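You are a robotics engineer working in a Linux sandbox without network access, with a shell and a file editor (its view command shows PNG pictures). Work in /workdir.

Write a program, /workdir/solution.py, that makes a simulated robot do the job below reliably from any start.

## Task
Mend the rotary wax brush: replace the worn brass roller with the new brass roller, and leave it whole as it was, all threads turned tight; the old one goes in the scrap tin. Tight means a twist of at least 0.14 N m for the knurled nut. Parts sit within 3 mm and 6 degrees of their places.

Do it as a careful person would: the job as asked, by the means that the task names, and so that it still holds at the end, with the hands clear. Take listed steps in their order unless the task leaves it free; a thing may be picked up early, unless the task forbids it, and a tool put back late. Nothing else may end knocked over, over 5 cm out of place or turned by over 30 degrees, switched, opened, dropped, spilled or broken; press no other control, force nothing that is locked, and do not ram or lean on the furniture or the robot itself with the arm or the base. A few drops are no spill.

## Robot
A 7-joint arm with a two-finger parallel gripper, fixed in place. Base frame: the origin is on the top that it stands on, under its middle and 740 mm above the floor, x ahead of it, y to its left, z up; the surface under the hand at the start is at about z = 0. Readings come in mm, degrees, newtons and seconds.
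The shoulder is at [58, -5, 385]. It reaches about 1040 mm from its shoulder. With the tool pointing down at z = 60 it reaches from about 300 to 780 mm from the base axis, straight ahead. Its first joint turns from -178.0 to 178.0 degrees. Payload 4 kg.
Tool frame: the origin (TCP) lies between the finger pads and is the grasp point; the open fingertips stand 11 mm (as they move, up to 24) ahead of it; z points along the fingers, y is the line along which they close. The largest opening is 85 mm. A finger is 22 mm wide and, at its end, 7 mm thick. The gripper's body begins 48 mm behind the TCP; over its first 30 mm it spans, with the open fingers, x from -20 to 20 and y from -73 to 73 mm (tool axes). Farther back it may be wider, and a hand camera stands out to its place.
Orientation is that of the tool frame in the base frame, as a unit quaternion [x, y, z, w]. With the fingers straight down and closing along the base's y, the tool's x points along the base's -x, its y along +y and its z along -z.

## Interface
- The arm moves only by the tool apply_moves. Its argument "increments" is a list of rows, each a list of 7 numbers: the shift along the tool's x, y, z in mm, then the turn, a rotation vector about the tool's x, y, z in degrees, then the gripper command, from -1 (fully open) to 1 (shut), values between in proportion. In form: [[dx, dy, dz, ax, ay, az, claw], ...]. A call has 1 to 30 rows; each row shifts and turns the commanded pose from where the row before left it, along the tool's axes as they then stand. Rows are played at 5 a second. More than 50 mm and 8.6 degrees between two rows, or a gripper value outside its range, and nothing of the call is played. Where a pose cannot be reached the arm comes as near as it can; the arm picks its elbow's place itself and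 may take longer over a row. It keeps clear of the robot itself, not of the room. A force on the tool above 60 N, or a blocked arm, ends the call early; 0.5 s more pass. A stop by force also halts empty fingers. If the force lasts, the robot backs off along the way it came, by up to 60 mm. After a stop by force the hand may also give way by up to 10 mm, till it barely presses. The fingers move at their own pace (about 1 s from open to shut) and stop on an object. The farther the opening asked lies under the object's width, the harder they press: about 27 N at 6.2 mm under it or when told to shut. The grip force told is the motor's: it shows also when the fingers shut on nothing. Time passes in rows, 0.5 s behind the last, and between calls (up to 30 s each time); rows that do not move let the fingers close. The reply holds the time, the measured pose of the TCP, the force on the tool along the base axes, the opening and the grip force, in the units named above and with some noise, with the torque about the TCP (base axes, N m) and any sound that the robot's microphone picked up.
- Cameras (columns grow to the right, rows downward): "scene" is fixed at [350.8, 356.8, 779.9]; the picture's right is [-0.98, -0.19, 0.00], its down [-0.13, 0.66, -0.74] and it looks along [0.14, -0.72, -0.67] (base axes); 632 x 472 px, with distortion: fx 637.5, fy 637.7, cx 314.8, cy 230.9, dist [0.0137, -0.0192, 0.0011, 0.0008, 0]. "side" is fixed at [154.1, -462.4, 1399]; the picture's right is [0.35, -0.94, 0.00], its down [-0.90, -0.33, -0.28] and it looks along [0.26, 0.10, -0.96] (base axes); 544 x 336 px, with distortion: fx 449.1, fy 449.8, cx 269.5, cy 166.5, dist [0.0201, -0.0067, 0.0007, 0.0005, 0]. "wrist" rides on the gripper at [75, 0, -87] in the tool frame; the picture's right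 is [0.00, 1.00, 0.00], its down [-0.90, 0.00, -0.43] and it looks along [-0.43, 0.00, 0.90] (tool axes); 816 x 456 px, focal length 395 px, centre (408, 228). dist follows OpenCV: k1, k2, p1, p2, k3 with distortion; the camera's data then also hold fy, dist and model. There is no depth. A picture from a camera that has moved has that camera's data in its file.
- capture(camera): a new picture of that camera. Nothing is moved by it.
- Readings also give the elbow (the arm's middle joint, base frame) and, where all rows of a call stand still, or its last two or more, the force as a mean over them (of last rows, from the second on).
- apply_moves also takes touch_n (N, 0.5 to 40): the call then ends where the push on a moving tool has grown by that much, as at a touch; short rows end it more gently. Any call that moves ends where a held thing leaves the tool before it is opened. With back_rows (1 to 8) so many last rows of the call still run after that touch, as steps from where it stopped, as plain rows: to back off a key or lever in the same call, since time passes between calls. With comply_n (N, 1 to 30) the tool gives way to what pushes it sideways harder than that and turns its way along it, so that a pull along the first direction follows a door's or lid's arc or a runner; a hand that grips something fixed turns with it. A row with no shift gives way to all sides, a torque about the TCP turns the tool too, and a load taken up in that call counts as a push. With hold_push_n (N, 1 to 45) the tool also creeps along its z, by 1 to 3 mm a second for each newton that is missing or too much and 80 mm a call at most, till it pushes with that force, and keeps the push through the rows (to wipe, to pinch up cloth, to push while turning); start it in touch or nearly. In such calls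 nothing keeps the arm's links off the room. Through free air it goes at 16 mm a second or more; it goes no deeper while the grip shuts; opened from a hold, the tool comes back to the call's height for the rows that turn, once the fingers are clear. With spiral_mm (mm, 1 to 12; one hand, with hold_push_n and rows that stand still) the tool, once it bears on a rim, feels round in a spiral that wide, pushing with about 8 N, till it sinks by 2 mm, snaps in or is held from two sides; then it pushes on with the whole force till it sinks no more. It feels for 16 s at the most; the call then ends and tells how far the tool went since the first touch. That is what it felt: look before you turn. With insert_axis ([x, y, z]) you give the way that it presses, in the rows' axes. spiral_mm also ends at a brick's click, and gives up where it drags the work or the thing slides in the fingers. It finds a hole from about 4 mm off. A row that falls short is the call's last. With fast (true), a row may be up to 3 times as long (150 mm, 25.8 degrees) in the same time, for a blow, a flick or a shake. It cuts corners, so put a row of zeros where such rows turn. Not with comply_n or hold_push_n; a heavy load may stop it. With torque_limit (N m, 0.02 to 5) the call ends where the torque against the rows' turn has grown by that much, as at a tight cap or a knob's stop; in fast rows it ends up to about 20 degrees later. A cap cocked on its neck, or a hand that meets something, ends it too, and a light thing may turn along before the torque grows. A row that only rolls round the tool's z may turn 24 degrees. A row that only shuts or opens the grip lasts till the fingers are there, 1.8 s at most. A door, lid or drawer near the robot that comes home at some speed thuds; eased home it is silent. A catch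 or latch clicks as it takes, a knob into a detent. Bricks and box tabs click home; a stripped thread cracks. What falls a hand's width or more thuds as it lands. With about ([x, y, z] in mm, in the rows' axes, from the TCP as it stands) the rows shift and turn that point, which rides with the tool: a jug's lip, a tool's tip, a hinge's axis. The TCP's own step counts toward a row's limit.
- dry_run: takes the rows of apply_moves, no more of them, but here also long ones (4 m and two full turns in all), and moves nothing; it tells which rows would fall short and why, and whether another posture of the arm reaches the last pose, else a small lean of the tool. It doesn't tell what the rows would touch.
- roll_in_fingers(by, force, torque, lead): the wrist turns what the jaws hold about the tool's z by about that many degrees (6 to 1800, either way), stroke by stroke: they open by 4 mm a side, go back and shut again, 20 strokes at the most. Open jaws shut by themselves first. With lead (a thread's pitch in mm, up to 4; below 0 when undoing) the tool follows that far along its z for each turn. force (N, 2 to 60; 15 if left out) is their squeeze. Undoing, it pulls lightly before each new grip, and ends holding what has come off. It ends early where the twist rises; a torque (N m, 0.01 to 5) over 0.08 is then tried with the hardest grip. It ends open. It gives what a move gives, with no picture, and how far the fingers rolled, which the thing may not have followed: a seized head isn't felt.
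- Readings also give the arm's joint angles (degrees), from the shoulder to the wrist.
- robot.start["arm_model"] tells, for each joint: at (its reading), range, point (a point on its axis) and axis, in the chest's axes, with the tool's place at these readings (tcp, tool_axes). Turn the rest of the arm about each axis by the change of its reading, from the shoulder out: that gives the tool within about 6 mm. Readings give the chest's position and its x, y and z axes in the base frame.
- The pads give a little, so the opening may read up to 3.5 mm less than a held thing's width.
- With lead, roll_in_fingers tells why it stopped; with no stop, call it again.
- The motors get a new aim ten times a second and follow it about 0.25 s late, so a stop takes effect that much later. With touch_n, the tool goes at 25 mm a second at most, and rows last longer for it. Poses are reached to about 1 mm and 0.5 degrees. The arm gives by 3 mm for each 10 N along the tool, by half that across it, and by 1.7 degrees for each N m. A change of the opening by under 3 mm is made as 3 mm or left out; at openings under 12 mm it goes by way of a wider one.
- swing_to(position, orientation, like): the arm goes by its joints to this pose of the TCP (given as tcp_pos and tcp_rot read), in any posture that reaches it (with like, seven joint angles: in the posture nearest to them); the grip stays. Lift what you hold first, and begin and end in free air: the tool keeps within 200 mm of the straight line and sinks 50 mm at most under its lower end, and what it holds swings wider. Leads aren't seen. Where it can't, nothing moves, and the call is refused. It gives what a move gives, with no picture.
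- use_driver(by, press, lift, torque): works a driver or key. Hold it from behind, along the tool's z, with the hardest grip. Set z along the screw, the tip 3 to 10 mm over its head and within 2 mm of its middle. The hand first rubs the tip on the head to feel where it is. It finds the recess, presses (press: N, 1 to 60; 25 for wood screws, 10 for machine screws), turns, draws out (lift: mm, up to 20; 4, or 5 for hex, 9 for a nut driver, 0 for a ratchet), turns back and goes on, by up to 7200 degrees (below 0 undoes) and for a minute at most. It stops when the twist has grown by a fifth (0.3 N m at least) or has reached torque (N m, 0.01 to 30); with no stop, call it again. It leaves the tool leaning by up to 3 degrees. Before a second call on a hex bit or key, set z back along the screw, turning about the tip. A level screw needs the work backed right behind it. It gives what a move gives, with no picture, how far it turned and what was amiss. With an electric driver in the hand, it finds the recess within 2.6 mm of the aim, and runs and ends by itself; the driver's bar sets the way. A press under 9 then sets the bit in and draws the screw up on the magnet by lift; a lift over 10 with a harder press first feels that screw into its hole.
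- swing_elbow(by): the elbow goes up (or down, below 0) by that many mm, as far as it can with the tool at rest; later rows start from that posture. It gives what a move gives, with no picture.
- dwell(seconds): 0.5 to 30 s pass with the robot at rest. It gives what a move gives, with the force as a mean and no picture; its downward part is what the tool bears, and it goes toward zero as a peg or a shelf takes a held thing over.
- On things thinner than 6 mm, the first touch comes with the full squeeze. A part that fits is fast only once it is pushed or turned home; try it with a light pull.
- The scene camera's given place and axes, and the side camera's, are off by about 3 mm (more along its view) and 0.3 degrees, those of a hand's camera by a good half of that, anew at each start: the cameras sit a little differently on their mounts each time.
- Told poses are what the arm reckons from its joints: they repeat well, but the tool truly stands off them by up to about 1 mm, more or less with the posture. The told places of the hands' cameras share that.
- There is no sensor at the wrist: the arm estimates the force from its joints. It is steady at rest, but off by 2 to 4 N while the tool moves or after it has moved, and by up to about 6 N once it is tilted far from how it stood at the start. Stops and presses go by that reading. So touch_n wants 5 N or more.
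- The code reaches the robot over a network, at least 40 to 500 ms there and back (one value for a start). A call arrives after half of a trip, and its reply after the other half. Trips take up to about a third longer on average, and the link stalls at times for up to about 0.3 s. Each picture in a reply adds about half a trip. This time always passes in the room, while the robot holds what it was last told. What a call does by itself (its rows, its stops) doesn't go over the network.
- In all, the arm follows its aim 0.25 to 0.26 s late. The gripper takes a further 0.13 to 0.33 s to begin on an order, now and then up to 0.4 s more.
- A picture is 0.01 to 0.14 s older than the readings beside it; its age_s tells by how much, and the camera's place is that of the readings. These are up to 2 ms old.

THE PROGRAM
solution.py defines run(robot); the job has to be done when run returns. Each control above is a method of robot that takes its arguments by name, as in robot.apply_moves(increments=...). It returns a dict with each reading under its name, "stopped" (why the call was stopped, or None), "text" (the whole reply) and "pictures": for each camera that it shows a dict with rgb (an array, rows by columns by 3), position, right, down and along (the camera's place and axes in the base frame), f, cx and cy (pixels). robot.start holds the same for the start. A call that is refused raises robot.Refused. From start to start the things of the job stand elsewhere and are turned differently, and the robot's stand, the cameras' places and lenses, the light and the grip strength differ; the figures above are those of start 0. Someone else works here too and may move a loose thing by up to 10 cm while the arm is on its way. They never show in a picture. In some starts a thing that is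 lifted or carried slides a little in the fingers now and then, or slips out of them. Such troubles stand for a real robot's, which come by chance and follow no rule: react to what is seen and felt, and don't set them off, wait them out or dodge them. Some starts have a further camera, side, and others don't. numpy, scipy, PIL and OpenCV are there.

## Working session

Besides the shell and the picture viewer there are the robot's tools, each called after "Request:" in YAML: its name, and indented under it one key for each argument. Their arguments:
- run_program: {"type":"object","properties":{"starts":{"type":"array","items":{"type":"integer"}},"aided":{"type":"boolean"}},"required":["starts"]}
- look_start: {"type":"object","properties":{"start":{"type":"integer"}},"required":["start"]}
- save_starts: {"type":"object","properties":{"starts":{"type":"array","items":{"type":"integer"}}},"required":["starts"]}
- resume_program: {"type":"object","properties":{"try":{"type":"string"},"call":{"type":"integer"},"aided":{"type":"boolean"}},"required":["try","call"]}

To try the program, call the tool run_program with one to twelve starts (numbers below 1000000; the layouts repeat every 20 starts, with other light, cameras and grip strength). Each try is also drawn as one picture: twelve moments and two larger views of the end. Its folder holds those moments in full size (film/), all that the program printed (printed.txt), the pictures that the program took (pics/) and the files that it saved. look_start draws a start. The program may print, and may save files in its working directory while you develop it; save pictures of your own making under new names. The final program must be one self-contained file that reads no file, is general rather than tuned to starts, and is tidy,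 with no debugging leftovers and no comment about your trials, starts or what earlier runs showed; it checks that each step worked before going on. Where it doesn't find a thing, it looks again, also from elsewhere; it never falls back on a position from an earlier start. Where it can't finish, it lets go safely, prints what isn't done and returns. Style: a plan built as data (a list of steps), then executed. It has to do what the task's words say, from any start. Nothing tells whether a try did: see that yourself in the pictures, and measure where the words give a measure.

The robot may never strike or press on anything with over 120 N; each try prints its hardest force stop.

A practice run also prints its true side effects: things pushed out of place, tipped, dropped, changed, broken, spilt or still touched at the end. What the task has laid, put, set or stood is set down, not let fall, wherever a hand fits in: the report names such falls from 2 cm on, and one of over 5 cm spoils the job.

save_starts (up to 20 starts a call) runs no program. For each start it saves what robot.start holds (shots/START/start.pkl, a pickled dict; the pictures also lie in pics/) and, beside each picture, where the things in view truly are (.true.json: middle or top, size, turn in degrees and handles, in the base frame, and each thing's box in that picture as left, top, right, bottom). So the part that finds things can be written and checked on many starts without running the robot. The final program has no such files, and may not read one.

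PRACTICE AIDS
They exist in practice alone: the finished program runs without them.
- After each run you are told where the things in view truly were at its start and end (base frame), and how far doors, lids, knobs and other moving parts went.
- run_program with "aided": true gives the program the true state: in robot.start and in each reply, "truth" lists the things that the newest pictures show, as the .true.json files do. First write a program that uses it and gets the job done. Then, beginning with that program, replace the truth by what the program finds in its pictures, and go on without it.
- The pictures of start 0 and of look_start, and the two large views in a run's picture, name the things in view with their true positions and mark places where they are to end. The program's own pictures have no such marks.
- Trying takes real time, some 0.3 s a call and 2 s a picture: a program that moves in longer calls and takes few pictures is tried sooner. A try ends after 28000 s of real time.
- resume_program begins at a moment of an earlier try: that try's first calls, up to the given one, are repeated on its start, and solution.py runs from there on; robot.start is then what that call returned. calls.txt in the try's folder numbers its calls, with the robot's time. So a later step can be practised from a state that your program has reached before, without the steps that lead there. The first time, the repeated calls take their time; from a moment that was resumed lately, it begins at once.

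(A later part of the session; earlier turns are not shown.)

View /workdir/m_scene.png

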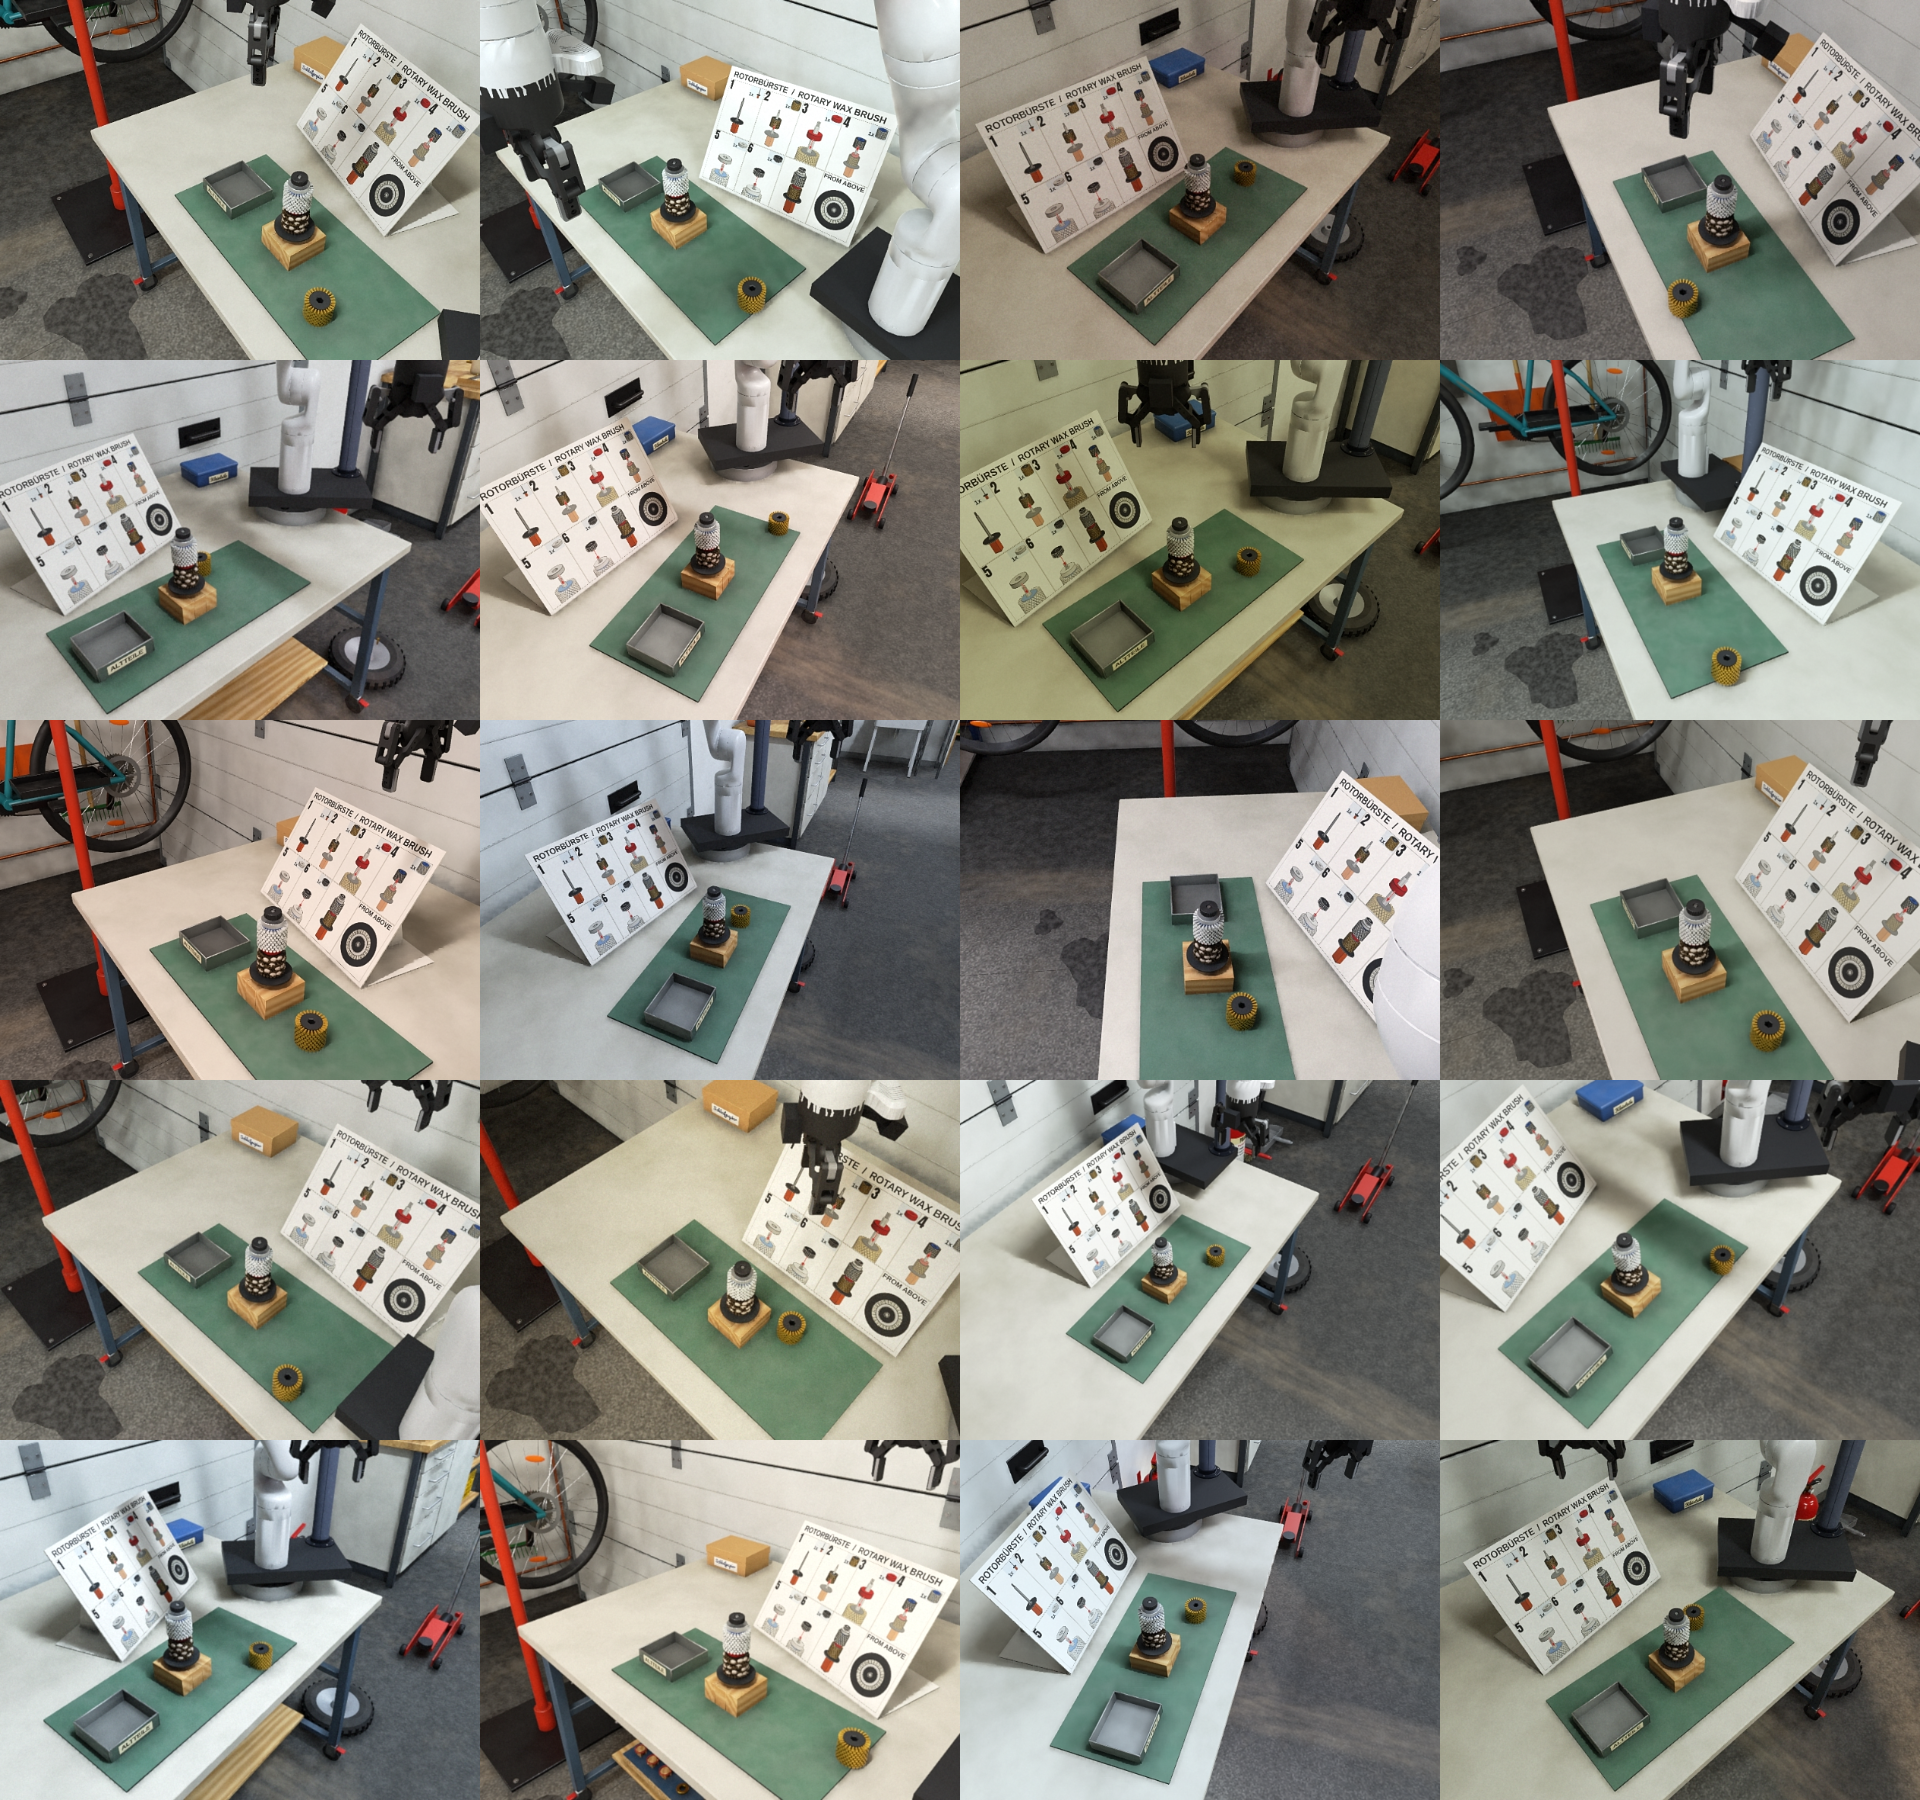

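View /workdir/m_wrist.png

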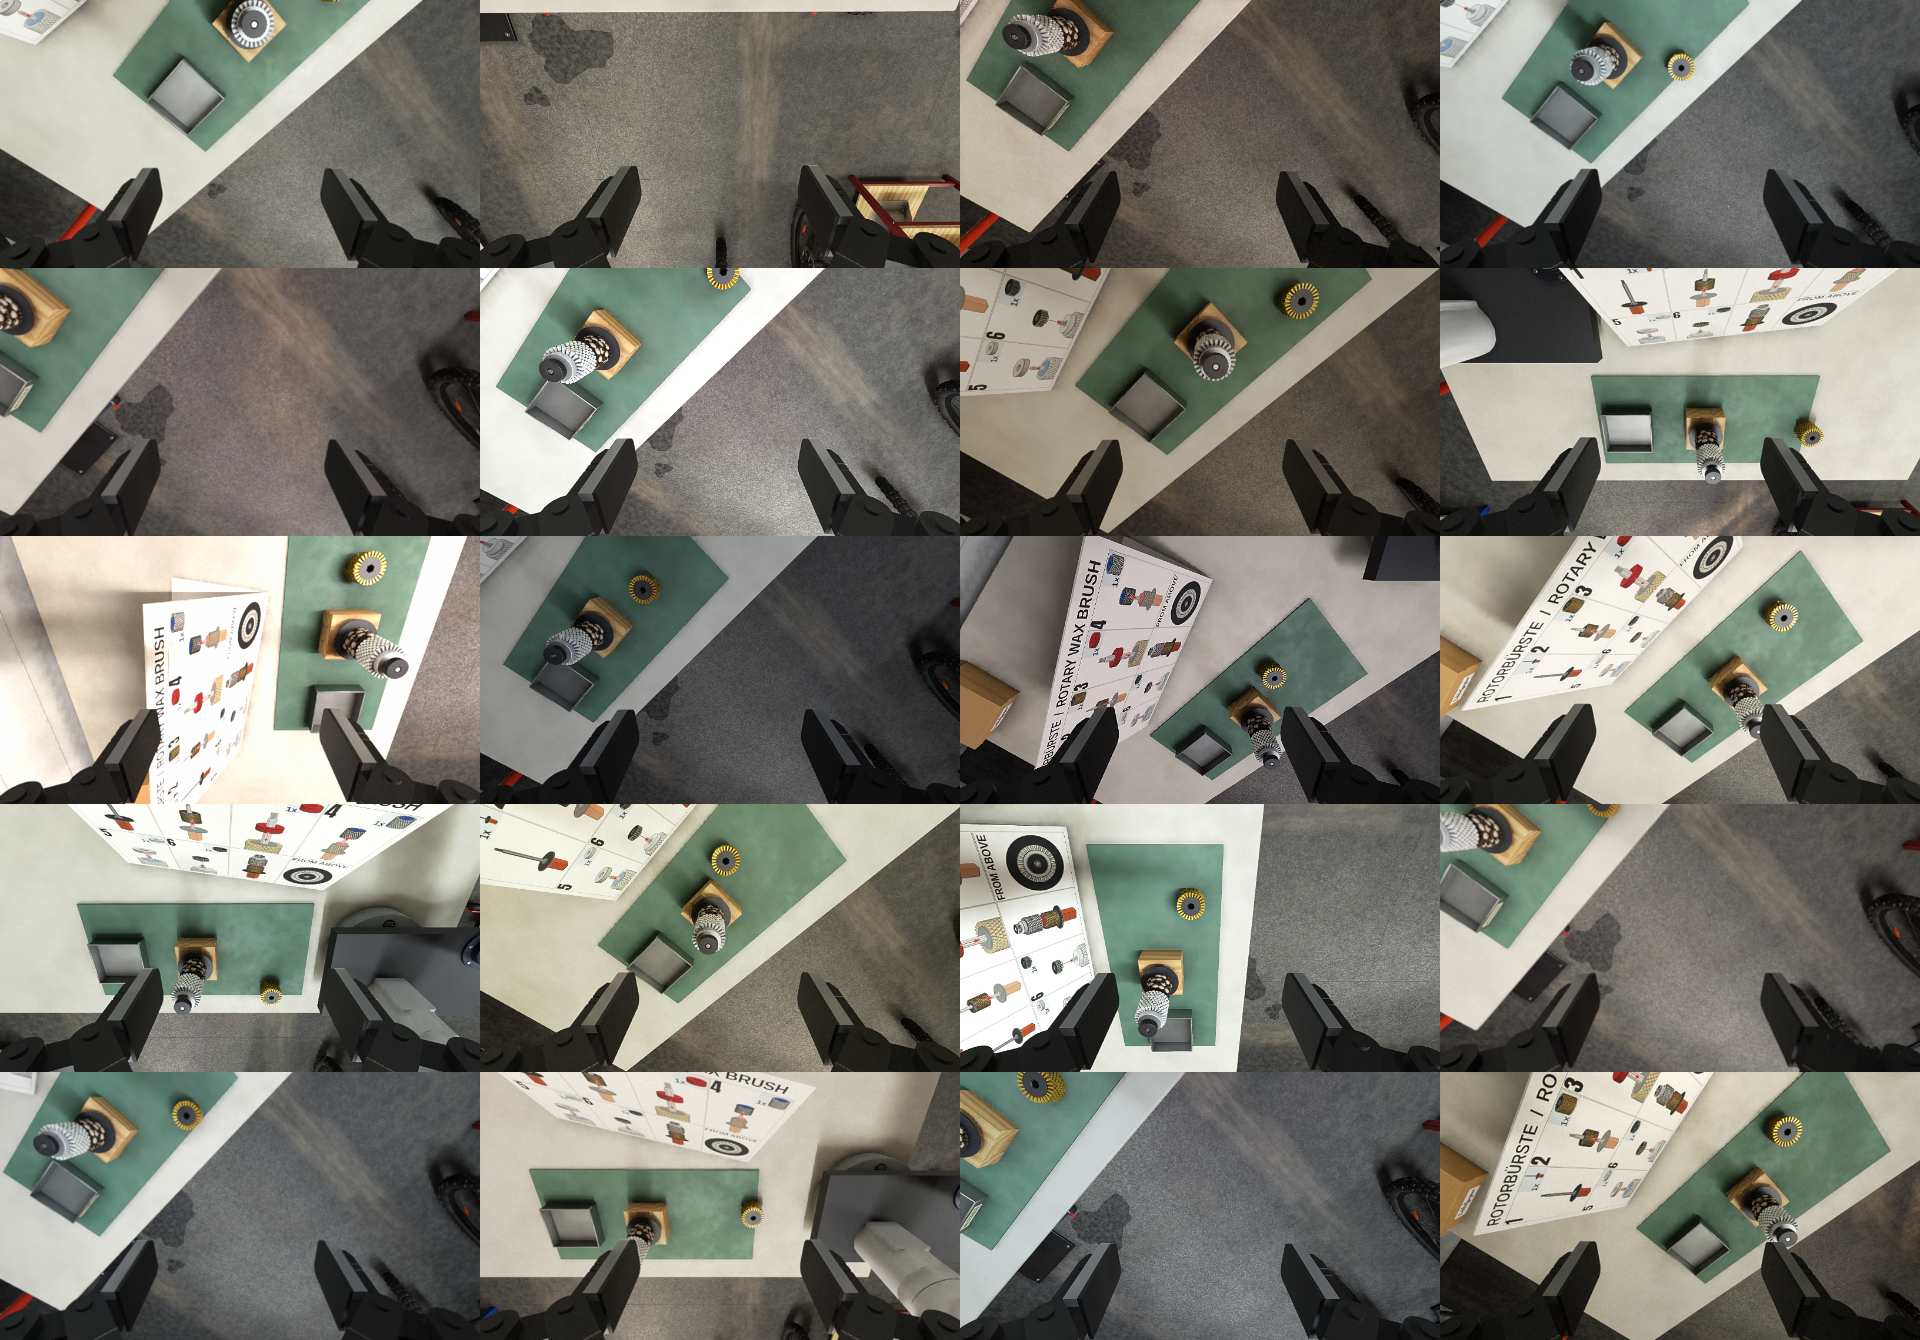

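```bash
cd /workdir; cat > truth.py <<'E'
import json,glob,numpy as np
def truth(s):
    T={}
    for f in sorted(glob.glob(f'/workdir/shots/{s}/pics/*.true.json')):
        for x in json.load(open(f))['things']:
            if 'centre' in x: T[x['name']]=x
            else: T[x['name']+' top']=x
    return T
if __name__=='__main__':
  for s in range(20):
    T=truth(s); c=np.array(T['knurled nut']['centre'][:2]); a=np.radians(T['knurled nut']['yaw'])
    R=np.array([[np.cos(a),np.sin(a)],[-np.sin(a),np.cos(a)]])
    print(s,c,round(np.linalg.norm(c)),T['knurled nut']['yaw'],'base',np.round(R@-c),{k[:12]:(np.round(R@(np.array(v.get('centre',v.get('top'))[:2])-c)).tolist(),v['yaw']-T['knurled nut']['yaw']) for k,v in T.items() if np.linalg.norm(np.array(v.get('centre',v.get('top'))[:2])-c)>1})
E
python3 truth.py
```

```text
0 [ 375. -290.] 474 135.0 base [470.  60.] {'new brass ro': ([148.0, -59.0], -212.0), 'scrap tin to': ([-190.0, -10.0], 0.0), 'scrap tin': ([-190.0, -10.0], 0.0)}
1 [ 160. -470.] 496 90.0 base [470. 160.] {'new brass ro': ([250.0, -17.0], 36.0), 'scrap tin to': ([-190.0, -10.0], 0.0)}
2 [ 375. -290.] 474 135.0 base [470.  60.] {'new brass ro': ([192.0, 8.0], 34.0), 'scrap tin to': ([-190.0, -10.0], 0.0)}
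3 [ 410. -325.] 523 135.0 base [520.  60.] {'new brass ro': ([88.0, -117.0], -111.0), 'scrap tin to': ([-190.0, -11.0], 0.0)}
4 [ 481. -254.] 544 135.0 base [520. 161.] {'new brass ro': ([100.0, 83.0], -144.0), 'scrap tin to': ([-190.0, -9.0], 0.0)}
5 [ 481. -254.] 544 135.0 base [520. 161.] {'new brass ro': ([250.0, -73.0], -55.0), 'scrap tin to': ([-190.0, -9.0], 0.0)}
6 [ 375. -290.] 474 135.0 base [470.  60.] {'new brass ro': ([151.0, -59.0], 10.0), 'scrap tin to': ([-190.0, -10.0], 0.0), 'scrap tin': ([-190.0, -10.0], 0.0), 'wax brush le': ([-122.0, 287.0], 9.0)}
7 [310. 430.] 530 90.0 base [-430.  310.] {'new brass ro': ([264.0, -15.0], -49.0), 'scrap tin to': ([-190.0, -10.0], 0.0), 'wax brush le': ([22.0, 317.0], 6.0)}
8 [520. 260.] 581 180.0 base [520. 260.] {'new brass ro': ([124.0, -8.0], -275.0), 'scrap tin to': ([-190.0, -10.0], -360.0), 'wax brush le': ([-115.0, 286.0], -8.0)}
9 [ 516. -219.] 561 135.0 base [520. 210.] {'new brass ro': ([134.0, -19.0], -201.0), 'scrap tin to': ([-190.0, -11.0], 0.0)}
10 [ 446. -290.] 532 135.0 base [520. 110.] {'new brass ro': ([101.0, 53.0], -145.0), 'scrap tin to': ([-190.0, -10.0], 0.0), 'wax brush le': ([-83.0, 322.0], 20.0)}
11 [ 481. -184.] 515 135.0 base [470. 210.] {'new brass ro': ([165.0, 63.0], -188.0), 'scrap tin to': ([-190.0, -10.0], 0.0), 'wax brush le': ([-18.0, 306.0], 1.0)}
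12 [  10. -420.] 420 90.0 base [420.  10.] {'new brass ro': ([180.0, -102.0], 19.0), 'scrap tin to': ([-190.0, -10.0], 0.0), 'wax brush le': ([89.0, 286.0], -8.0)}
13 [ 481. -254.] 544 135.0 base [520. 161.] {'new brass ro': ([94.0, 53.0], -115.0), 'scrap tin to': ([-190.0, -9.0], 0.0), 'wax brush le': ([68.0, 257.0], 0.0)}
14 [470. 310.] 563 180.0 base [470. 310.] {'new brass ro': ([162.0, -68.0], -258.0), 'scrap tin to': ([-190.0, -10.0], -360.0)}
15 [ 375. -290.] 474 135.0 base [470.  60.] {'new brass ro': ([185.0, -111.0], -25.0), 'scrap tin to': ([-190.0, -10.0], 0.0)}
16 [ 410. -254.] 482 135.0 base [470. 110.] {'new brass ro': ([148.0, -105.0], -304.0), 'scrap tin to': ([-191.0, -10.0], 0.0)}
17 [  60. -520.] 523 90.0 base [520.  60.] {'new brass ro': ([256.0, 26.0], -175.0), 'scrap tin to': ([-190.0, -10.0], 0.0), 'wax brush le': ([58.0, 290.0], -13.0)}
18 [ 481. -254.] 544 135.0 base [520. 161.] {'new brass ro': ([151.0, -49.0], -167.0), 'scrap tin to': ([-190.0, -9.0], 0.0)}
19 [ 375. -219.] 434 135.0 base [420. 110.] {'new brass ro': ([124.0, 79.0], -147.0), 'scrap tin to': ([-190.0, -10.0], 0.0), 'wax brush le': ([-52.0, 322.0], 10.0)}
```

```bash
cd /workdir; cat > lib.py <<'E'
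import numpy as np, cv2, pickle
from scipy.spatial.transform import Rotation as Rot

def down(yaw):
    """Tool axes with the fingers down and the tool's x at this heading (degrees)."""
    a=np.radians(yaw); x=np.array([np.cos(a),np.sin(a),0]); z=np.array([0,0,-1.])
    return np.column_stack([x,np.cross(z,x),z])

class Arm:
    def __init__(s,robot):
        s.r=robot; s.last=robot.start; s.claw=-1.0
        s.p=np.array(s.last['tcp_pos'],float); s.R=Rot.from_quat(s.last['tcp_rot']).as_matrix()
    def sync(s,rep):
        s.last=rep; s.p=np.array(rep['tcp_pos'],float); s.R=Rot.from_quat(rep['tcp_rot']).as_matrix()
        return rep
    def rows(s,p,R,step=45,turn=8,claw=None):
        claw=s.claw if claw is None else claw
        rv=Rot.from_matrix(s.R.T@R).as_rotvec(degrees=True); d=np.array(p,float)-s.p
        n=max(1,int(np.ceil(max(np.linalg.norm(d)/step,np.linalg.norm(rv)/turn))))
        out=[];Rc=s.R.copy()
        for i in range(n):
            out.append([*(Rc.T@d/n).tolist(),*(rv/n).tolist(),claw]); Rc=Rc@Rot.from_rotvec(rv/n,degrees=True).as_matrix()
        return out
    def go(s,p,R=None,step=45,**kw):
        R=s.R if R is None else R
        rows=s.rows(p,R,step)
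        while rows:
            rep=s.sync(s.r.apply_moves(increments=rows[:30],**kw)); rows=rows[30:]
            if rep['stopped']: break
        return rep
    def grip(s,mm):
        s.claw=float(np.clip(1-2*mm/85,-1,1))
        return s.sync(s.r.apply_moves(increments=[[0]*6+[s.claw]]))
    def shot(s,name,cam='wrist'):
        rep=s.r.capture(camera=cam); pic=rep['pictures'][cam]
        pickle.dump({'pic':pic,'tcp':s.p,'R':s.R,'truth':rep.get('truth')},open(name+'.pkl','wb'))
        cv2.imwrite(name+'.png',pic['rgb'][:,:,::-1]); return rep
E
cat > e1.py <<'E'
def run(robot):
    A=Arm(robot)
    print(robot.start.get('truth'))
    c=np.array([375,-290.]); a=135
    ex=np.array([np.cos(np.radians(a)),np.sin(np.radians(a))]); ey=np.array([-ex[1],ex[0]])
    def at(u,v,z): return np.array([*(c+u*ex+v*ey),z])
    R=down(a-90+180-180+0)
    R=down(180)
    rep=A.go(at(0,0,330),R); print(rep['text']); print(list(rep.keys()), list(rep['pictures'].keys()))
    A.shot('a330')
    rep=A.go(at(0,0,240),R); print(rep['text'])
    A.shot('a240')
    rep=A.go(at(0,0,330),down(a)); print(rep['text'])
    rep=A.go(at(90,-40,160),down(a)); print(rep['text'])
    A.shot('b160')
    rep=A.go(at(148,-59,100),down(a)); print(rep['text'])
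    A.shot('new100')
    rep=A.go(at(100,-59,330),down(a)); print(rep['text'])
    rep=A.go(at(-122,100,380),down(a-90)); print(rep['text'])
    A.shot('leaf1')
    rep=A.go(at(-122,150,300),down(a-90)@Rot.from_euler('y',-20,degrees=True).as_matrix()); print(rep['text'])
    A.shot('leaf2')
E
cat lib.py e1.py > solution.py
```

```text
(no output)
```

Request:
run_program:
  starts: [6]
  aided: true

```text
start 6: the program ran to its end; ended at 13 s after 14 calls; force stops 0; side effects: none; picture: runs/002_start6/film.png
truly, at the start (base frame, mm): new brass roller middle [310.0, -141.0, 27.0], turned 145.0 degrees; brush spacer middle [375.0, -290.0, 123.0], turned 135.0 degrees; nylon roller middle [375.0, -290.0, 151.0], turned 135.0 degrees; clamp collar middle [375.0, -290.0, 178.0], turned 135.0 degrees; knurled nut middle [375.0, -290.0, 191.0], turned 135.0 degrees; worn brass roller middle [375.0, -290.0, 95.0], turned 135.0 degrees; scrap tin top [516.0, -417.0, 9.0], turned 135.0 degrees; brush handle middle [375.0, -290.0, 102.0], turned 135.0 degrees; brush work board middle [375.0, -290.0, 27.0], turned 135.0 degrees; scrap tin middle [516.0, -417.0, 23.0], turned 135.0 degrees; wax brush leaflet middle [258.0, -579.0, 133.0], turned 144.0 degrees
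truly, at the end (base frame, mm): new brass roller middle [310.0, -141.0, 27.0], turned 145.0 degrees; brush spacer middle [375.0, -290.0, 123.0], turned 135.0 degrees; nylon roller middle [375.0, -290.0, 151.0], turned 135.0 degrees; clamp collar middle [375.0, -290.0, 178.0], turned 135.0 degrees; knurled nut middle [375.0, -290.0, 191.0], turned 135.0 degrees; worn brass roller middle [375.0, -290.0, 95.0], turned 135.0 degrees; scrap tin top [516.0, -417.0, 9.0], turned 135.0 degrees; brush handle middle [375.0, -290.0, 102.0], turned 135.0 degrees; brush work board middle [375.0, -290.0, 27.0], turned 135.0 degrees; wax brush leaflet middle [258.0, -579.0, 133.0], turned 144.0 degrees; scrap tin middle [516.0, -417.0, 23.0], turned 135.0 degrees
77.9]
joints allow a turn about the tool's z of: [0.0, -360.0]
chest position: [0.1, 0.1, 384.9]
chest axes: [[1.0, 0.0, 0.0], [0.0, 1.0, 0.0], [0.0, 0.0, 1.0]]
t: 6.1
tcp_pos: [339.5, -197.1, 160.2]
tcp_rot: [0.381, 0.925, -0.001, 0.0]
ft_force: [-1.8, 0.3, -0.5]
moment: [-0.14, -0.24, 0.09]
opening: 85.3
grasp_force: 0.2
joint angles: [-13.4, 31.1, 29.6, 125.8, -30.3, 30.1, -158.7]
elbow: [272.9, -56.8, 743.1]
joints allow a turn about the tool's z of: [50.0, -360.0]
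chest position: [0.1, 0.1, 384.9]
chest axes: [[1.0, 0.0, 0.0], [0.0, 1.0, 0.0], [0.0, 0.0, 1.0]]
t: 7.3
tcp_pos: [312.2, -143.3, 100.4]
tcp_rot: [0.385, 0.923, 0.002, -0.002]
ft_force: [0.0, 0.1, 0.3]
moment: [-0.03, -0.05, 0.09]
opening: 85.3
grasp_force: 0.0
joint angles: [-20.9, 37.0, 12.2, 136.4, -45.6, 10.5, -149.5]
elbow: [296.0, -95.9, 720.0]
joints allow a turn about the tool's z of: [50.0, -360.0]
chest position: [0.1, 0.1, 384.9]
chest axes: [[1.0, 0.0, 0.0], [0.0, 1.0, 0.0], [0.0, 0.0, 1.0]]
t: 9.3
tcp_pos: [344.6, -177.9, 330.3]
tcp_rot: [0.382, 0.924, 0.001, 0.003]
ft_force: [-0.1, 1.0, 0.7]
moment: [-0.28, 0.02, -0.1]
opening: 85.3
grasp_force: 0.2
joint angles: [28.1, 18.7, 77.4, 113.7, -20.8, 63.4, -166.6]
elbow: [188.7, 57.0, 781.0]
joints allow a turn about the tool's z of: [60.0, -360.0]
chest position: [0.1, 0.1, 384.9]
chest axes: [[1.0, 0.0, 0.0], [0.0, 1.0, 0.0], [0.0, 0.0, 1.0]]
t: 11.9
tcp_pos: [373.8, -345.8, 360.5]
tcp_rot: [0.773, 0.635, -0.001, 0.0]
ft_force: [-0.6, 0.3, -0.1]
moment: [-0.07, -0.03, -0.02]
opening: 85.3
grasp_force: 0.0
joint angles: [-8.6, 69.0, 118.1, 86.5, -68.0, 117.3, -175.4]
elbow: [448.0, -74.2, 531.0]
out of reach, approached as far as the arm can: row 8 (row 8: joint 6, 7 at its end (1 is at the shoulder); short by 12.0 mm and 4.0 degrees)
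joints allow a turn about the tool's z of: [0.0, -360.0]
chest position: [0.1, 0.1, 384.9]
chest axes: [[1.0, 0.0, 0.0], [0.0, 1.0, 0.0], [0.0, 0.0, 1.0]]
t: 12.9
tcp_pos: [372.7, -347.7, 359.4]
tcp_rot: [0.776, 0.631, -0.004, 0.004]
ft_force: [-0.2, 0.4, -0.2]
moment: [-0.06, -0.01, 0.04]
opening: 85.3
grasp_force: 0.0
joint angles: [-8.5, 69.2, 118.2, 86.9, -68.2, 116.8, -175.6]
elbow: [449.2, -73.1, 529.0]
out of reach, approached as far as the arm can: row 1 (row 1: joint 6, 7 at its end (1 is at the shoulder); short by 28.0 mm and 7.0 degrees)
joints allow a turn about the tool's z of: [0.0, -360.0]
chest position: [0.1, 0.1, 384.9]
chest axes: [[1.0, 0.0, 0.0], [0.0, 1.0, 0.0], [0.0, 0.0, 1.0]]
```

```bash
cd /workdir; ls -R runs/002_start6 | head -60; head -c 4500 runs/002_start6/printed.txt; cat runs/002_start6/calls.txt | cut -c1-200
```

```text
runs/002_start6:
a240.pkl
a240.png
a330.pkl
a330.png
b160.pkl
b160.png
calls.txt
film
film.png
leaf1.pkl
leaf1.png
leaf2.pkl
leaf2.png
new100.pkl
new100.png
pics
printed.txt
solution.py

runs/002_start6/film:
00_0s.png
01_0s.png
02_6s.png
03_6s.png
04_6s.png
05_6s.png
06_12s.png
07_12s.png
08_12s.png
09_12s.png
10_13s.png
11_13s.png

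runs/002_start6/pics:
000_scene.json
000_scene.png
000_side.json
000_side.png
000_wrist.json
000_wrist.png
002_wrist.json
002_wrist.png
004_wrist.json
004_wrist.png
008_wrist.json
008_wrist.png
010_wrist.json
010_wrist.png
014_wrist.json
014_wrist.png
016_wrist.json
016_wrist.png
[{'name': 'new brass roller', 'centre': [310.0, -141.0, 27.0], 'size': [54.0, 54.0, 44.0], 'yaw': 145.0, 'tilt': 0, 'foot_top_z': [5.0, 49.0]}, {'name': 'brush spacer', 'centre': [375.0, -290.0, 123.0], 'size': [36.0, 36.0, 12.0], 'yaw': 135.0, 'tilt': 0, 'foot_top_z': [117.0, 129.0]}, {'name': 'nylon roller', 'centre': [375.0, -290.0, 151.0], 'size': [54.0, 54.0, 44.0], 'yaw': 135.0, 'tilt': 0, 'foot_top_z': [129.0, 173.0]}, {'name': 'clamp collar', 'centre': [375.0, -290.0, 178.0], 'size': [40.0, 40.0, 10.0], 'yaw': 135.0, 'tilt': 0, 'foot_top_z': [173.0, 183.0]}, {'name': 'knurled nut', 'centre': [375.0, -290.0, 191.0], 'size': [30.0, 30.0, 15.0], 'yaw': 135.0, 'tilt': 0, 'foot_top_z': [184.0, 199.0]}, {'name': 'worn brass roller', 'centre': [375.0, -290.0, 95.0], 'size': [54.0, 54.0, 44.0], 'yaw': 135.0, 'tilt': 0, 'foot_top_z': [73.0, 117.0]}, {'name': 'scrap tin', 'top': [516.0, -417.0, 9.0], 'size': [112.0, 102.0], 'yaw': 135.0}, {'name': 'brush handle', 'centre': [375.0, -290.0, 102.0], 'size': [80.0, 80.0, 193.0], 'yaw': 135.0, 'tilt': 0, 'foot_top_z': [5.0, 198.0]}, {'name': 'brush work board', 'centre': [375.0, -290.0, 27.0], 'size': [540.0, 260.0, 53.0], 'yaw': 135.0, 'tilt': 0, 'foot_top_z': [0.0, 53.0]}, {'name': 'scrap tin', 'centre': [516.0, -417.0, 23.0], 'size': [120.0, 110.0, 35.0], 'yaw': 135.0, 'tilt': 0, 'foot_top_z': [5.0, 40.0]}, {'name': 'wax brush leaflet', 'centre': [258.0, -579.0, 133.0], 'size': [420.0, 193.0, 265.0], 'yaw': 144.0, 'tilt': 0, 'foot_top_z': [0.0, 265.0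]}]
t: 1.1
tcp_pos: [374.8, -289.3, 329.1]
tcp_rot: [0.0, 1.0, 0.0, 0.0]
ft_force: [-0.2, -0.6, 0.2]
moment: [-0.05, -0.13, 0.02]
opening: 85.3
grasp_force: 0.0
joint angles: [-39.9, 20.3, 4.0, 96.3, -1.5, 63.4, -135.7]
elbow: [169.0, -97.9, 778.9]
joints allow a turn about the tool's z of: [100.0, -360.0]
chest position: [0.1, 0.1, 384.9]
chest axes: [[1.0, 0.0, 0.0], [0.0, 1.0, 0.0], [0.0, 0.0, 1.0]]
['stopped', 'text', 't', 'tcp_pos', 'tcp_rot', 'ft_force', 'moment', 'opening', 'grasp_force', 'joint angles', 'elbow', "joints allow a turn about the tool's z of", 'chest position', 'chest axes', 'truth', 'pictures'] []
t: 2.3
tcp_pos: [374.4, -290.4, 240.4]
tcp_rot: [0.0, 1.0, 0.0, 0.0]
ft_force: [-1.4, 1.2, 0.6]
moment: [-0.14, -0.18, -0.03]
opening: 85.3
grasp_force: 0.0
joint angles: [-39.5, 27.3, 4.7, 104.4, -2.9, 48.5, -134.2]
elbow: [206.0, -127.0, 759.1]
joints allow a turn about the tool's z of: [100.0, -360.0]
chest position: [0.1, 0.1, 384.9]
chest axes: [[1.0, 0.0, 0.0], [0.0, 1.0, 0.0], [0.0, 0.0, 1.0]]
t: 4.3
tcp_pos: [375.7, -290.4, 330.2]
tcp_rot: [0.382, 0.924, -0.002, 0.0]
ft_force: [-0.9, 0.6, 0.1]
moment: [-0.26, -0.11, -0.06]
opening: 85.3
grasp_force: 0.1
joint angles: [-30.8, 20.5, 16.2, 96.4, -6.1, 63.9, -176.2]
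elbow: [185.0, -81.0, 777.9]
joints allow a turn about the tool's z of: [0.0, -360.0]
chest position: [0.1, 0.1, 384.9]
chest axes: [[1.0, 0.0, 0.0], [0.0, 1.0, 0.0], [0.0, 0.0, 1.0]]
t: 6.1
tcp_pos: [339.5, -197.1, 160.2]
tcp_rot: [0.381, 0.925, -0.001, 0.0]
ft_force: [-1.8, 0.3, -0.5]
moment: [-0.14, -0.24, 0.09]
opening: 85.3
grasp_force: 0.2
joint angles: [-13.4, 31.1, 29.6, 125.8, -30.3, 30.1, -158.7]
elbow: [272.9, -56.8, 743.1]
joints allow a turn about the tool's z of: [50.0, -360.0]
chest position: [0.1, 0.1, 384.9]
chest axes: [[1.0, 0.0, 0.0], [0.0, 1.0, 0.0], [0.0, 0.0, 1.0]]
t: 7.3
tcp_pos: [312.2, -143.3, 100.4]
tcp_rot: [0.385, 0.923, 0.002, -0.002]
ft_force: [0.0, 0.1, 0.3]
moment: [-0.03, -0.05, 0.09]
opening: 85.3
grasp_force: 0.0
joint angles: [-20.9, 37.0, 12.2, 136.4, -45.6, 10.5, -149.5]
elbow: [296.0, -95.9, 720.0]
joints allow a turn about the tool's z of: [50.0, -360.0]
chest position: [0.1, 0.1, 384.9]
chest axes: [[1.0, 0.0, 0.0], [0.0, 1.0, 0.0], [0.0, 0.0, 1.0]]
t: 9.3
tcp_pos: [344.6, -177.9, 330.3]
tcp_rot: [0.382, 0.924, 0.001, 0.003]
ft_force: [-0.1, 1.0, 0.7]
moment: [-0.28, 0.02, -0.1]
opening: 85.3
grasp_force: 0.2
joint angles: [28.1, 18.7, 77.4, 113.7, -20.8, 63.4, -166.6]
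elbow: [188.7, 57.0, 781.0]
joints allow a turn about the tool's z of: [60.0, -360.0]
chest position: [0.1, 0.1, 384.9]
chest axes: [[1.0, 0.0, 0.0], [0.0, 1.0, 0.0], [0.0, 0.0, 1.0]]
t: 11.9
tcp_pos: [373.8, -345.8, 360.5]
tcp_rot: [0.773, 0.635, -0.001, 0.0]
ft_force: [-0.6, 0.3, -0.1]
moment: [-0.07, -0.03, -0.02]
opening: 85.3
grasp_force: 0.0
joint angles: [-8.6, 69.0, 118.1, 86.5, -68.0, 117.3, -175.4]
elbow: [448.0, -74.2, 531.0]
out of reach, approached as far as the arm can: row 81 1.1 s apply_moves
2 1.2 s capture
3 2.3 s apply_moves
4 2.4 s capture
5 4.3 s apply_moves
6 6.1 s apply_moves
7 6.2 s capture
8 7.3 s apply_moves
9 7.4 s capture
10 9.3 s apply_moves
11 11.9 s apply_moves
12 12.0 s capture
13 12.9 s apply_moves
14 13.0 s capture
```

View /workdir/runs/002_start6/a240.png

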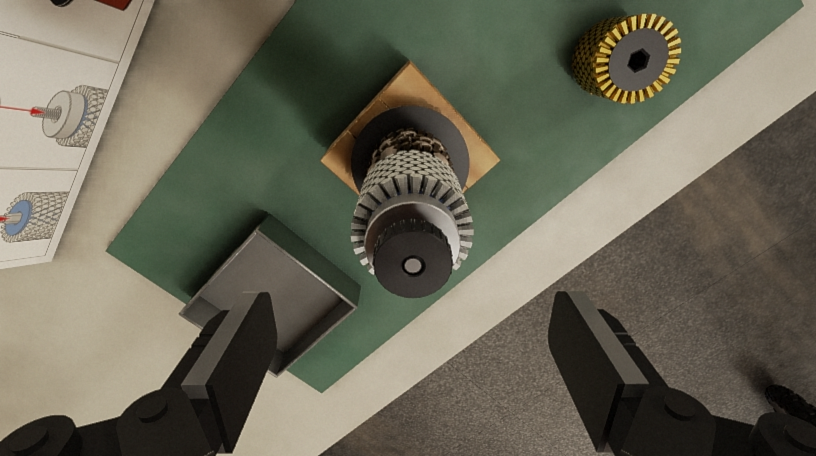

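View /workdir/runs/002_start6/new100.png

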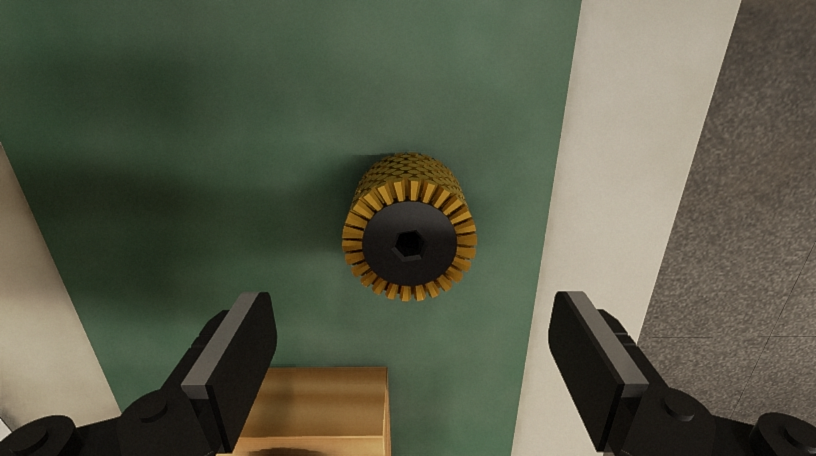

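View /workdir/runs/002_start6/leaf2.png

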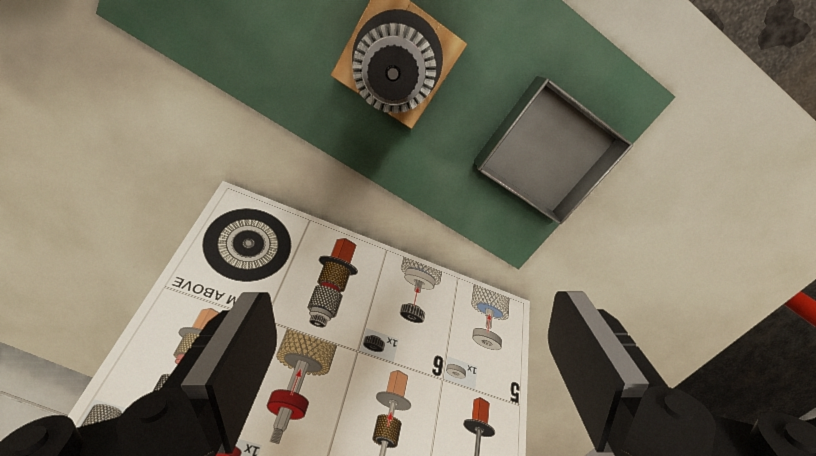

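View /workdir/runs/002_start6/film.png

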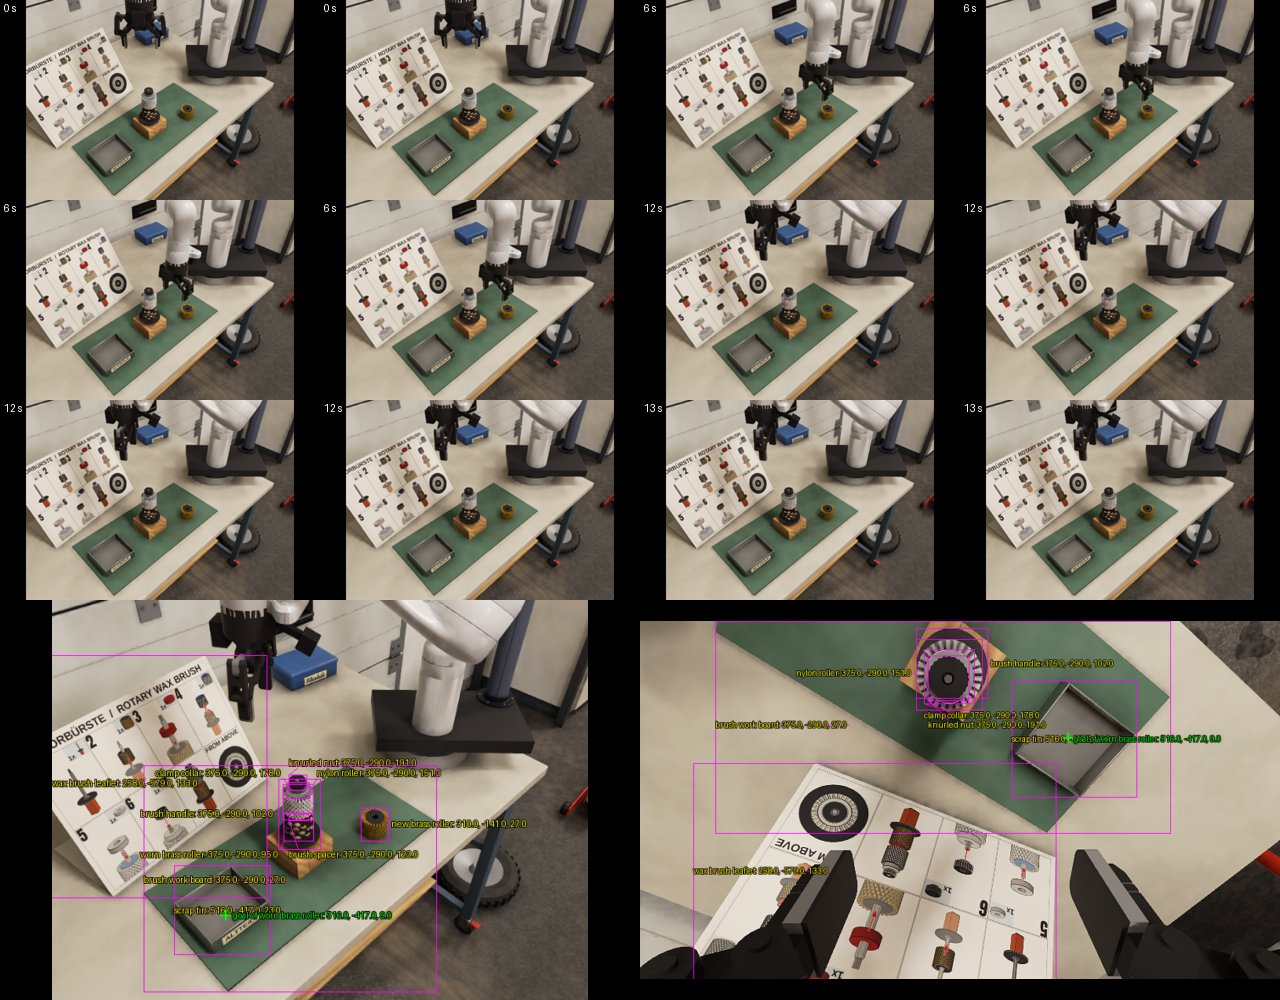

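```bash
cd /workdir; cat >> lib.py <<'E'

def tilted(yaw,tilt):
    return down(yaw)@Rot.from_euler('y',tilt,degrees=True).as_matrix()
def brief(rep,tag=''):
    ex=[l for l in rep['text'].split('\n') if not l.startswith(('t:','tcp_','ft_force','moment','opening','grasp_force','joint angles','elbow','chest','joints allow'))]
    print(tag,'t',rep['t'],rep['tcp_pos'],'F',rep['ft_force'],'M',rep['moment'],'open',rep['opening'],rep['grasp_force'],'q',rep['joint angles'],rep['stopped'],ex)
def tr(rep,*names):
    for x in rep.get('truth') or []:
        if 'centre' in x and (not names or any(n in x['name'] for n in names)): print('   truth',x['name'],x['centre'],x['yaw'],x['tilt'],x['size'])
E
cat > e2.py <<'E'
def run(robot):
    A=Arm(robot)
    c=np.array([374.77,-289.91]); a=135
    ex=np.array([np.cos(np.radians(a)),np.sin(np.radians(a))]); ey=np.array([-ex[1],ex[0]])
    def at(u,v,z): return np.array([*(c+u*ex+v*ey),z])
    psi=-80
    R=down(psi)
    brief(A.go(at(0,0,330),R))
    brief(A.go(at(0,0,240),R)); A.shot('n0')
    brief(A.grip(46))
    brief(A.go(at(0,0,209),R,step=10)); A.shot('n1'); A.shot('n1s','scene')
    brief(A.go(at(0,0,209),R,step=10))
    for k in range(3):
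        rep=A.sync(robot.roll_in_fingers(by=-1800,force=30,torque=1.0,lead=-1.25)); brief(rep,'roll')
        tr(A.shot(f'n2_{k}'),'nut','handle','collar')
        if rep['opening']<31: break
E
cat lib.py e2.py > solution.py
```

```text
(no output)
```

Request:
run_program:
  starts: [6]
  aided: true

```text
start 6: the program ran to its end; ended at 216 s after 14 calls; force stops 0; side effects: rb nut is still touched; picture: runs/003_start6/film.png
truly, at the start (base frame, mm): new brass roller middle [310.0, -141.0, 27.0], turned 145.0 degrees; brush spacer middle [375.0, -290.0, 123.0], turned 135.0 degrees; nylon roller middle [375.0, -290.0, 151.0], turned 135.0 degrees; clamp collar middle [375.0, -290.0, 178.0], turned 135.0 degrees; knurled nut middle [375.0, -290.0, 191.0], turned 135.0 degrees; worn brass roller middle [375.0, -290.0, 95.0], turned 135.0 degrees; scrap tin top [516.0, -417.0, 9.0], turned 135.0 degrees; brush handle middle [375.0, -290.0, 102.0], turned 135.0 degrees; brush work board middle [375.0, -290.0, 27.0], turned 135.0 degrees; scrap tin middle [516.0, -417.0, 23.0], turned 135.0 degrees; wax brush leaflet middle [258.0, -579.0, 133.0], turned 144.0 degrees
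truly, at the end (base frame, mm): new brass roller middle [310.0, -141.0, 27.0], turned 145.0 degrees; brush spacer middle [375.0, -290.0, 123.0], turned 136.0 degrees; nylon roller middle [375.0, -290.0, 151.0], turned 136.0 degrees; clamp collar middle [375.0, -290.0, 178.0], turned 136.0 degrees; knurled nut middle [374.0, -290.0, 203.0], turned -158.0 degrees; worn brass roller middle [375.0, -290.0, 95.0], turned 136.0 degrees; scrap tin top [516.0, -417.0, 9.0], turned 135.0 degrees; brush handle middle [375.0, -290.0, 102.0], turned 136.0 degrees; brush work board middle [375.0, -290.0, 27.0], turned 135.0 degrees; scrap tin middle [516.0, -417.0, 23.0], turned 135.0 degrees; wax brush leaflet middle [258.0, -579.0, 133.0], turned 144.0 degrees
 t 3.2 [374.2, -290.5, 329.5] F [-0.3, 0.0, 0.8] M [-0.02, -0.13, 0.02] open 85.3 0.1 q [-54.3, 21.4, -15.6, 95.6, 6.2, 63.8, -43.0] None []
 t 4.2 [374.4, -289.6, 239.9] F [-1.0, 0.4, 0.9] M [-0.24, -0.21, 0.03] open 85.3 0.0 q [-53.1, 28.4, -14.9, 103.9, 9.6, 49.0, -46.5] None []
 t 5.8 [374.4, -289.8, 239.8] F [-0.5, 0.3, 0.9] M [-0.14, -0.06, 0.04] open 46.3 0.0 q [-53.1, 28.4, -14.8, 104.0, 9.7, 48.8, -46.5] None ['mean force: [-0.54, 0.35, 0.86]']
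 t 7.2 [375.3, -289.5, 209.4] F [0.1, 1.4, 1.4] M [-0.2, 0.02, 0.2] open 46.3 0.0 q [-52.1, 31.3, -13.6, 106.0, 10.6, 43.9, -47.4] None []
 t 8.4 [374.2, -290.1, 208.5] F [-0.1, 0.1, 1.2] M [-0.06, 0.05, -0.07] open 46.3 0.1 q [-53.1, 31.4, -14.1, 106.2, 10.0, 43.5, -46.4] None []
roll t 72.0 [374.7, -290.1, 211.5] F [-1.0, -0.3, 2.1] M [0.03, -0.15, -0.04] open 44.5 0.0 q [-80.1, 46.7, -61.8, 105.1, 48.9, 59.6, 168.5] None ['mean force: [-0.85, -0.31, 2.09]', 'fingers rolled: -790.0', 'strokes: 5']
   truth clamp collar [375.0, -290.0, 178.0] 136.0 0 [40.0, 40.0, 10.0]
   truth knurled nut [375.0, -290.0, 194.0] -156.0 0 [30.0, 30.0, 15.0]
   truth brush handle [375.0, -290.0, 102.0] 136.0 0 [80.0, 80.0, 193.0]
roll t 145.0 [374.6, -287.9, 214.1] F [-0.1, 0.1, 0.9] M [-0.08, 0.02, 0.01] open 44.5 0.0 q [-80.0, 45.6, -60.6, 105.0, 46.5, 58.5, 170.3] None ['mean force: [-0.17, 0.04, 0.71]', 'fingers rolled: -720.0', 'strokes: 5']
   truth clamp collar [375.0, -290.0, 178.0] 135.0 0 [40.0, 40.0, 10.0]
   truth knurled nut [375.0, -290.0, 196.0] -157.0 0 [30.0, 30.0, 15.0]
   truth brush handle [375.0, -290.0, 102.0] 135.0 0 [80.0, 80.0, 193.0]
roll t 215.9 [374.9, -289.8, 222.1] F [0.1, 0.6, 1.1] M [-0.22, -0.09, -0.18] open 29.6 43.8 q [-81.9, 47.1, -64.5, 104.1, 48.1, 61.6, 169.0] it has come off its thread and is still held ['fingers rolled: -720.0', 'strokes: 5', 'stopped: it has come off its thread and is still held']
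   truth clamp collar [375.0, -290.0, 178.0] 136.0 0 [40.0, 40.0, 10.0]
   truth knurled nut [374.0, -290.0, 203.0] -158.0 1 [30.0, 30.0, 15.0]
   truth brush handle [375.0, -290.0, 102.0] 136.0 0 [80.0, 80.0, 193.0]
```

```bash
cd /workdir; cat runs/003_start6/calls.txt; python3 -c "
import cv2,numpy as np
d='runs/003_start6/'
a=[cv2.imread(d+n+'.png') for n in ['n0','n1','n2_0','n2_2']]
cv2.imwrite('m.png',np.vstack([np.hstack(a[:2]),np.hstack(a[2:])]))
"
```

```text
1 3.2 s apply_moves
2 4.2 s apply_moves
3 4.3 s capture
4 5.8 s apply_moves
5 7.2 s apply_moves
6 7.3 s capture
7 7.5 s capture
8 8.4 s apply_moves
9 72.0 s roll_in_fingers
10 72.0 s capture
11 145.0 s roll_in_fingers
12 145.1 s capture
13 215.9 s roll_in_fingers
14 216.0 s capture
```

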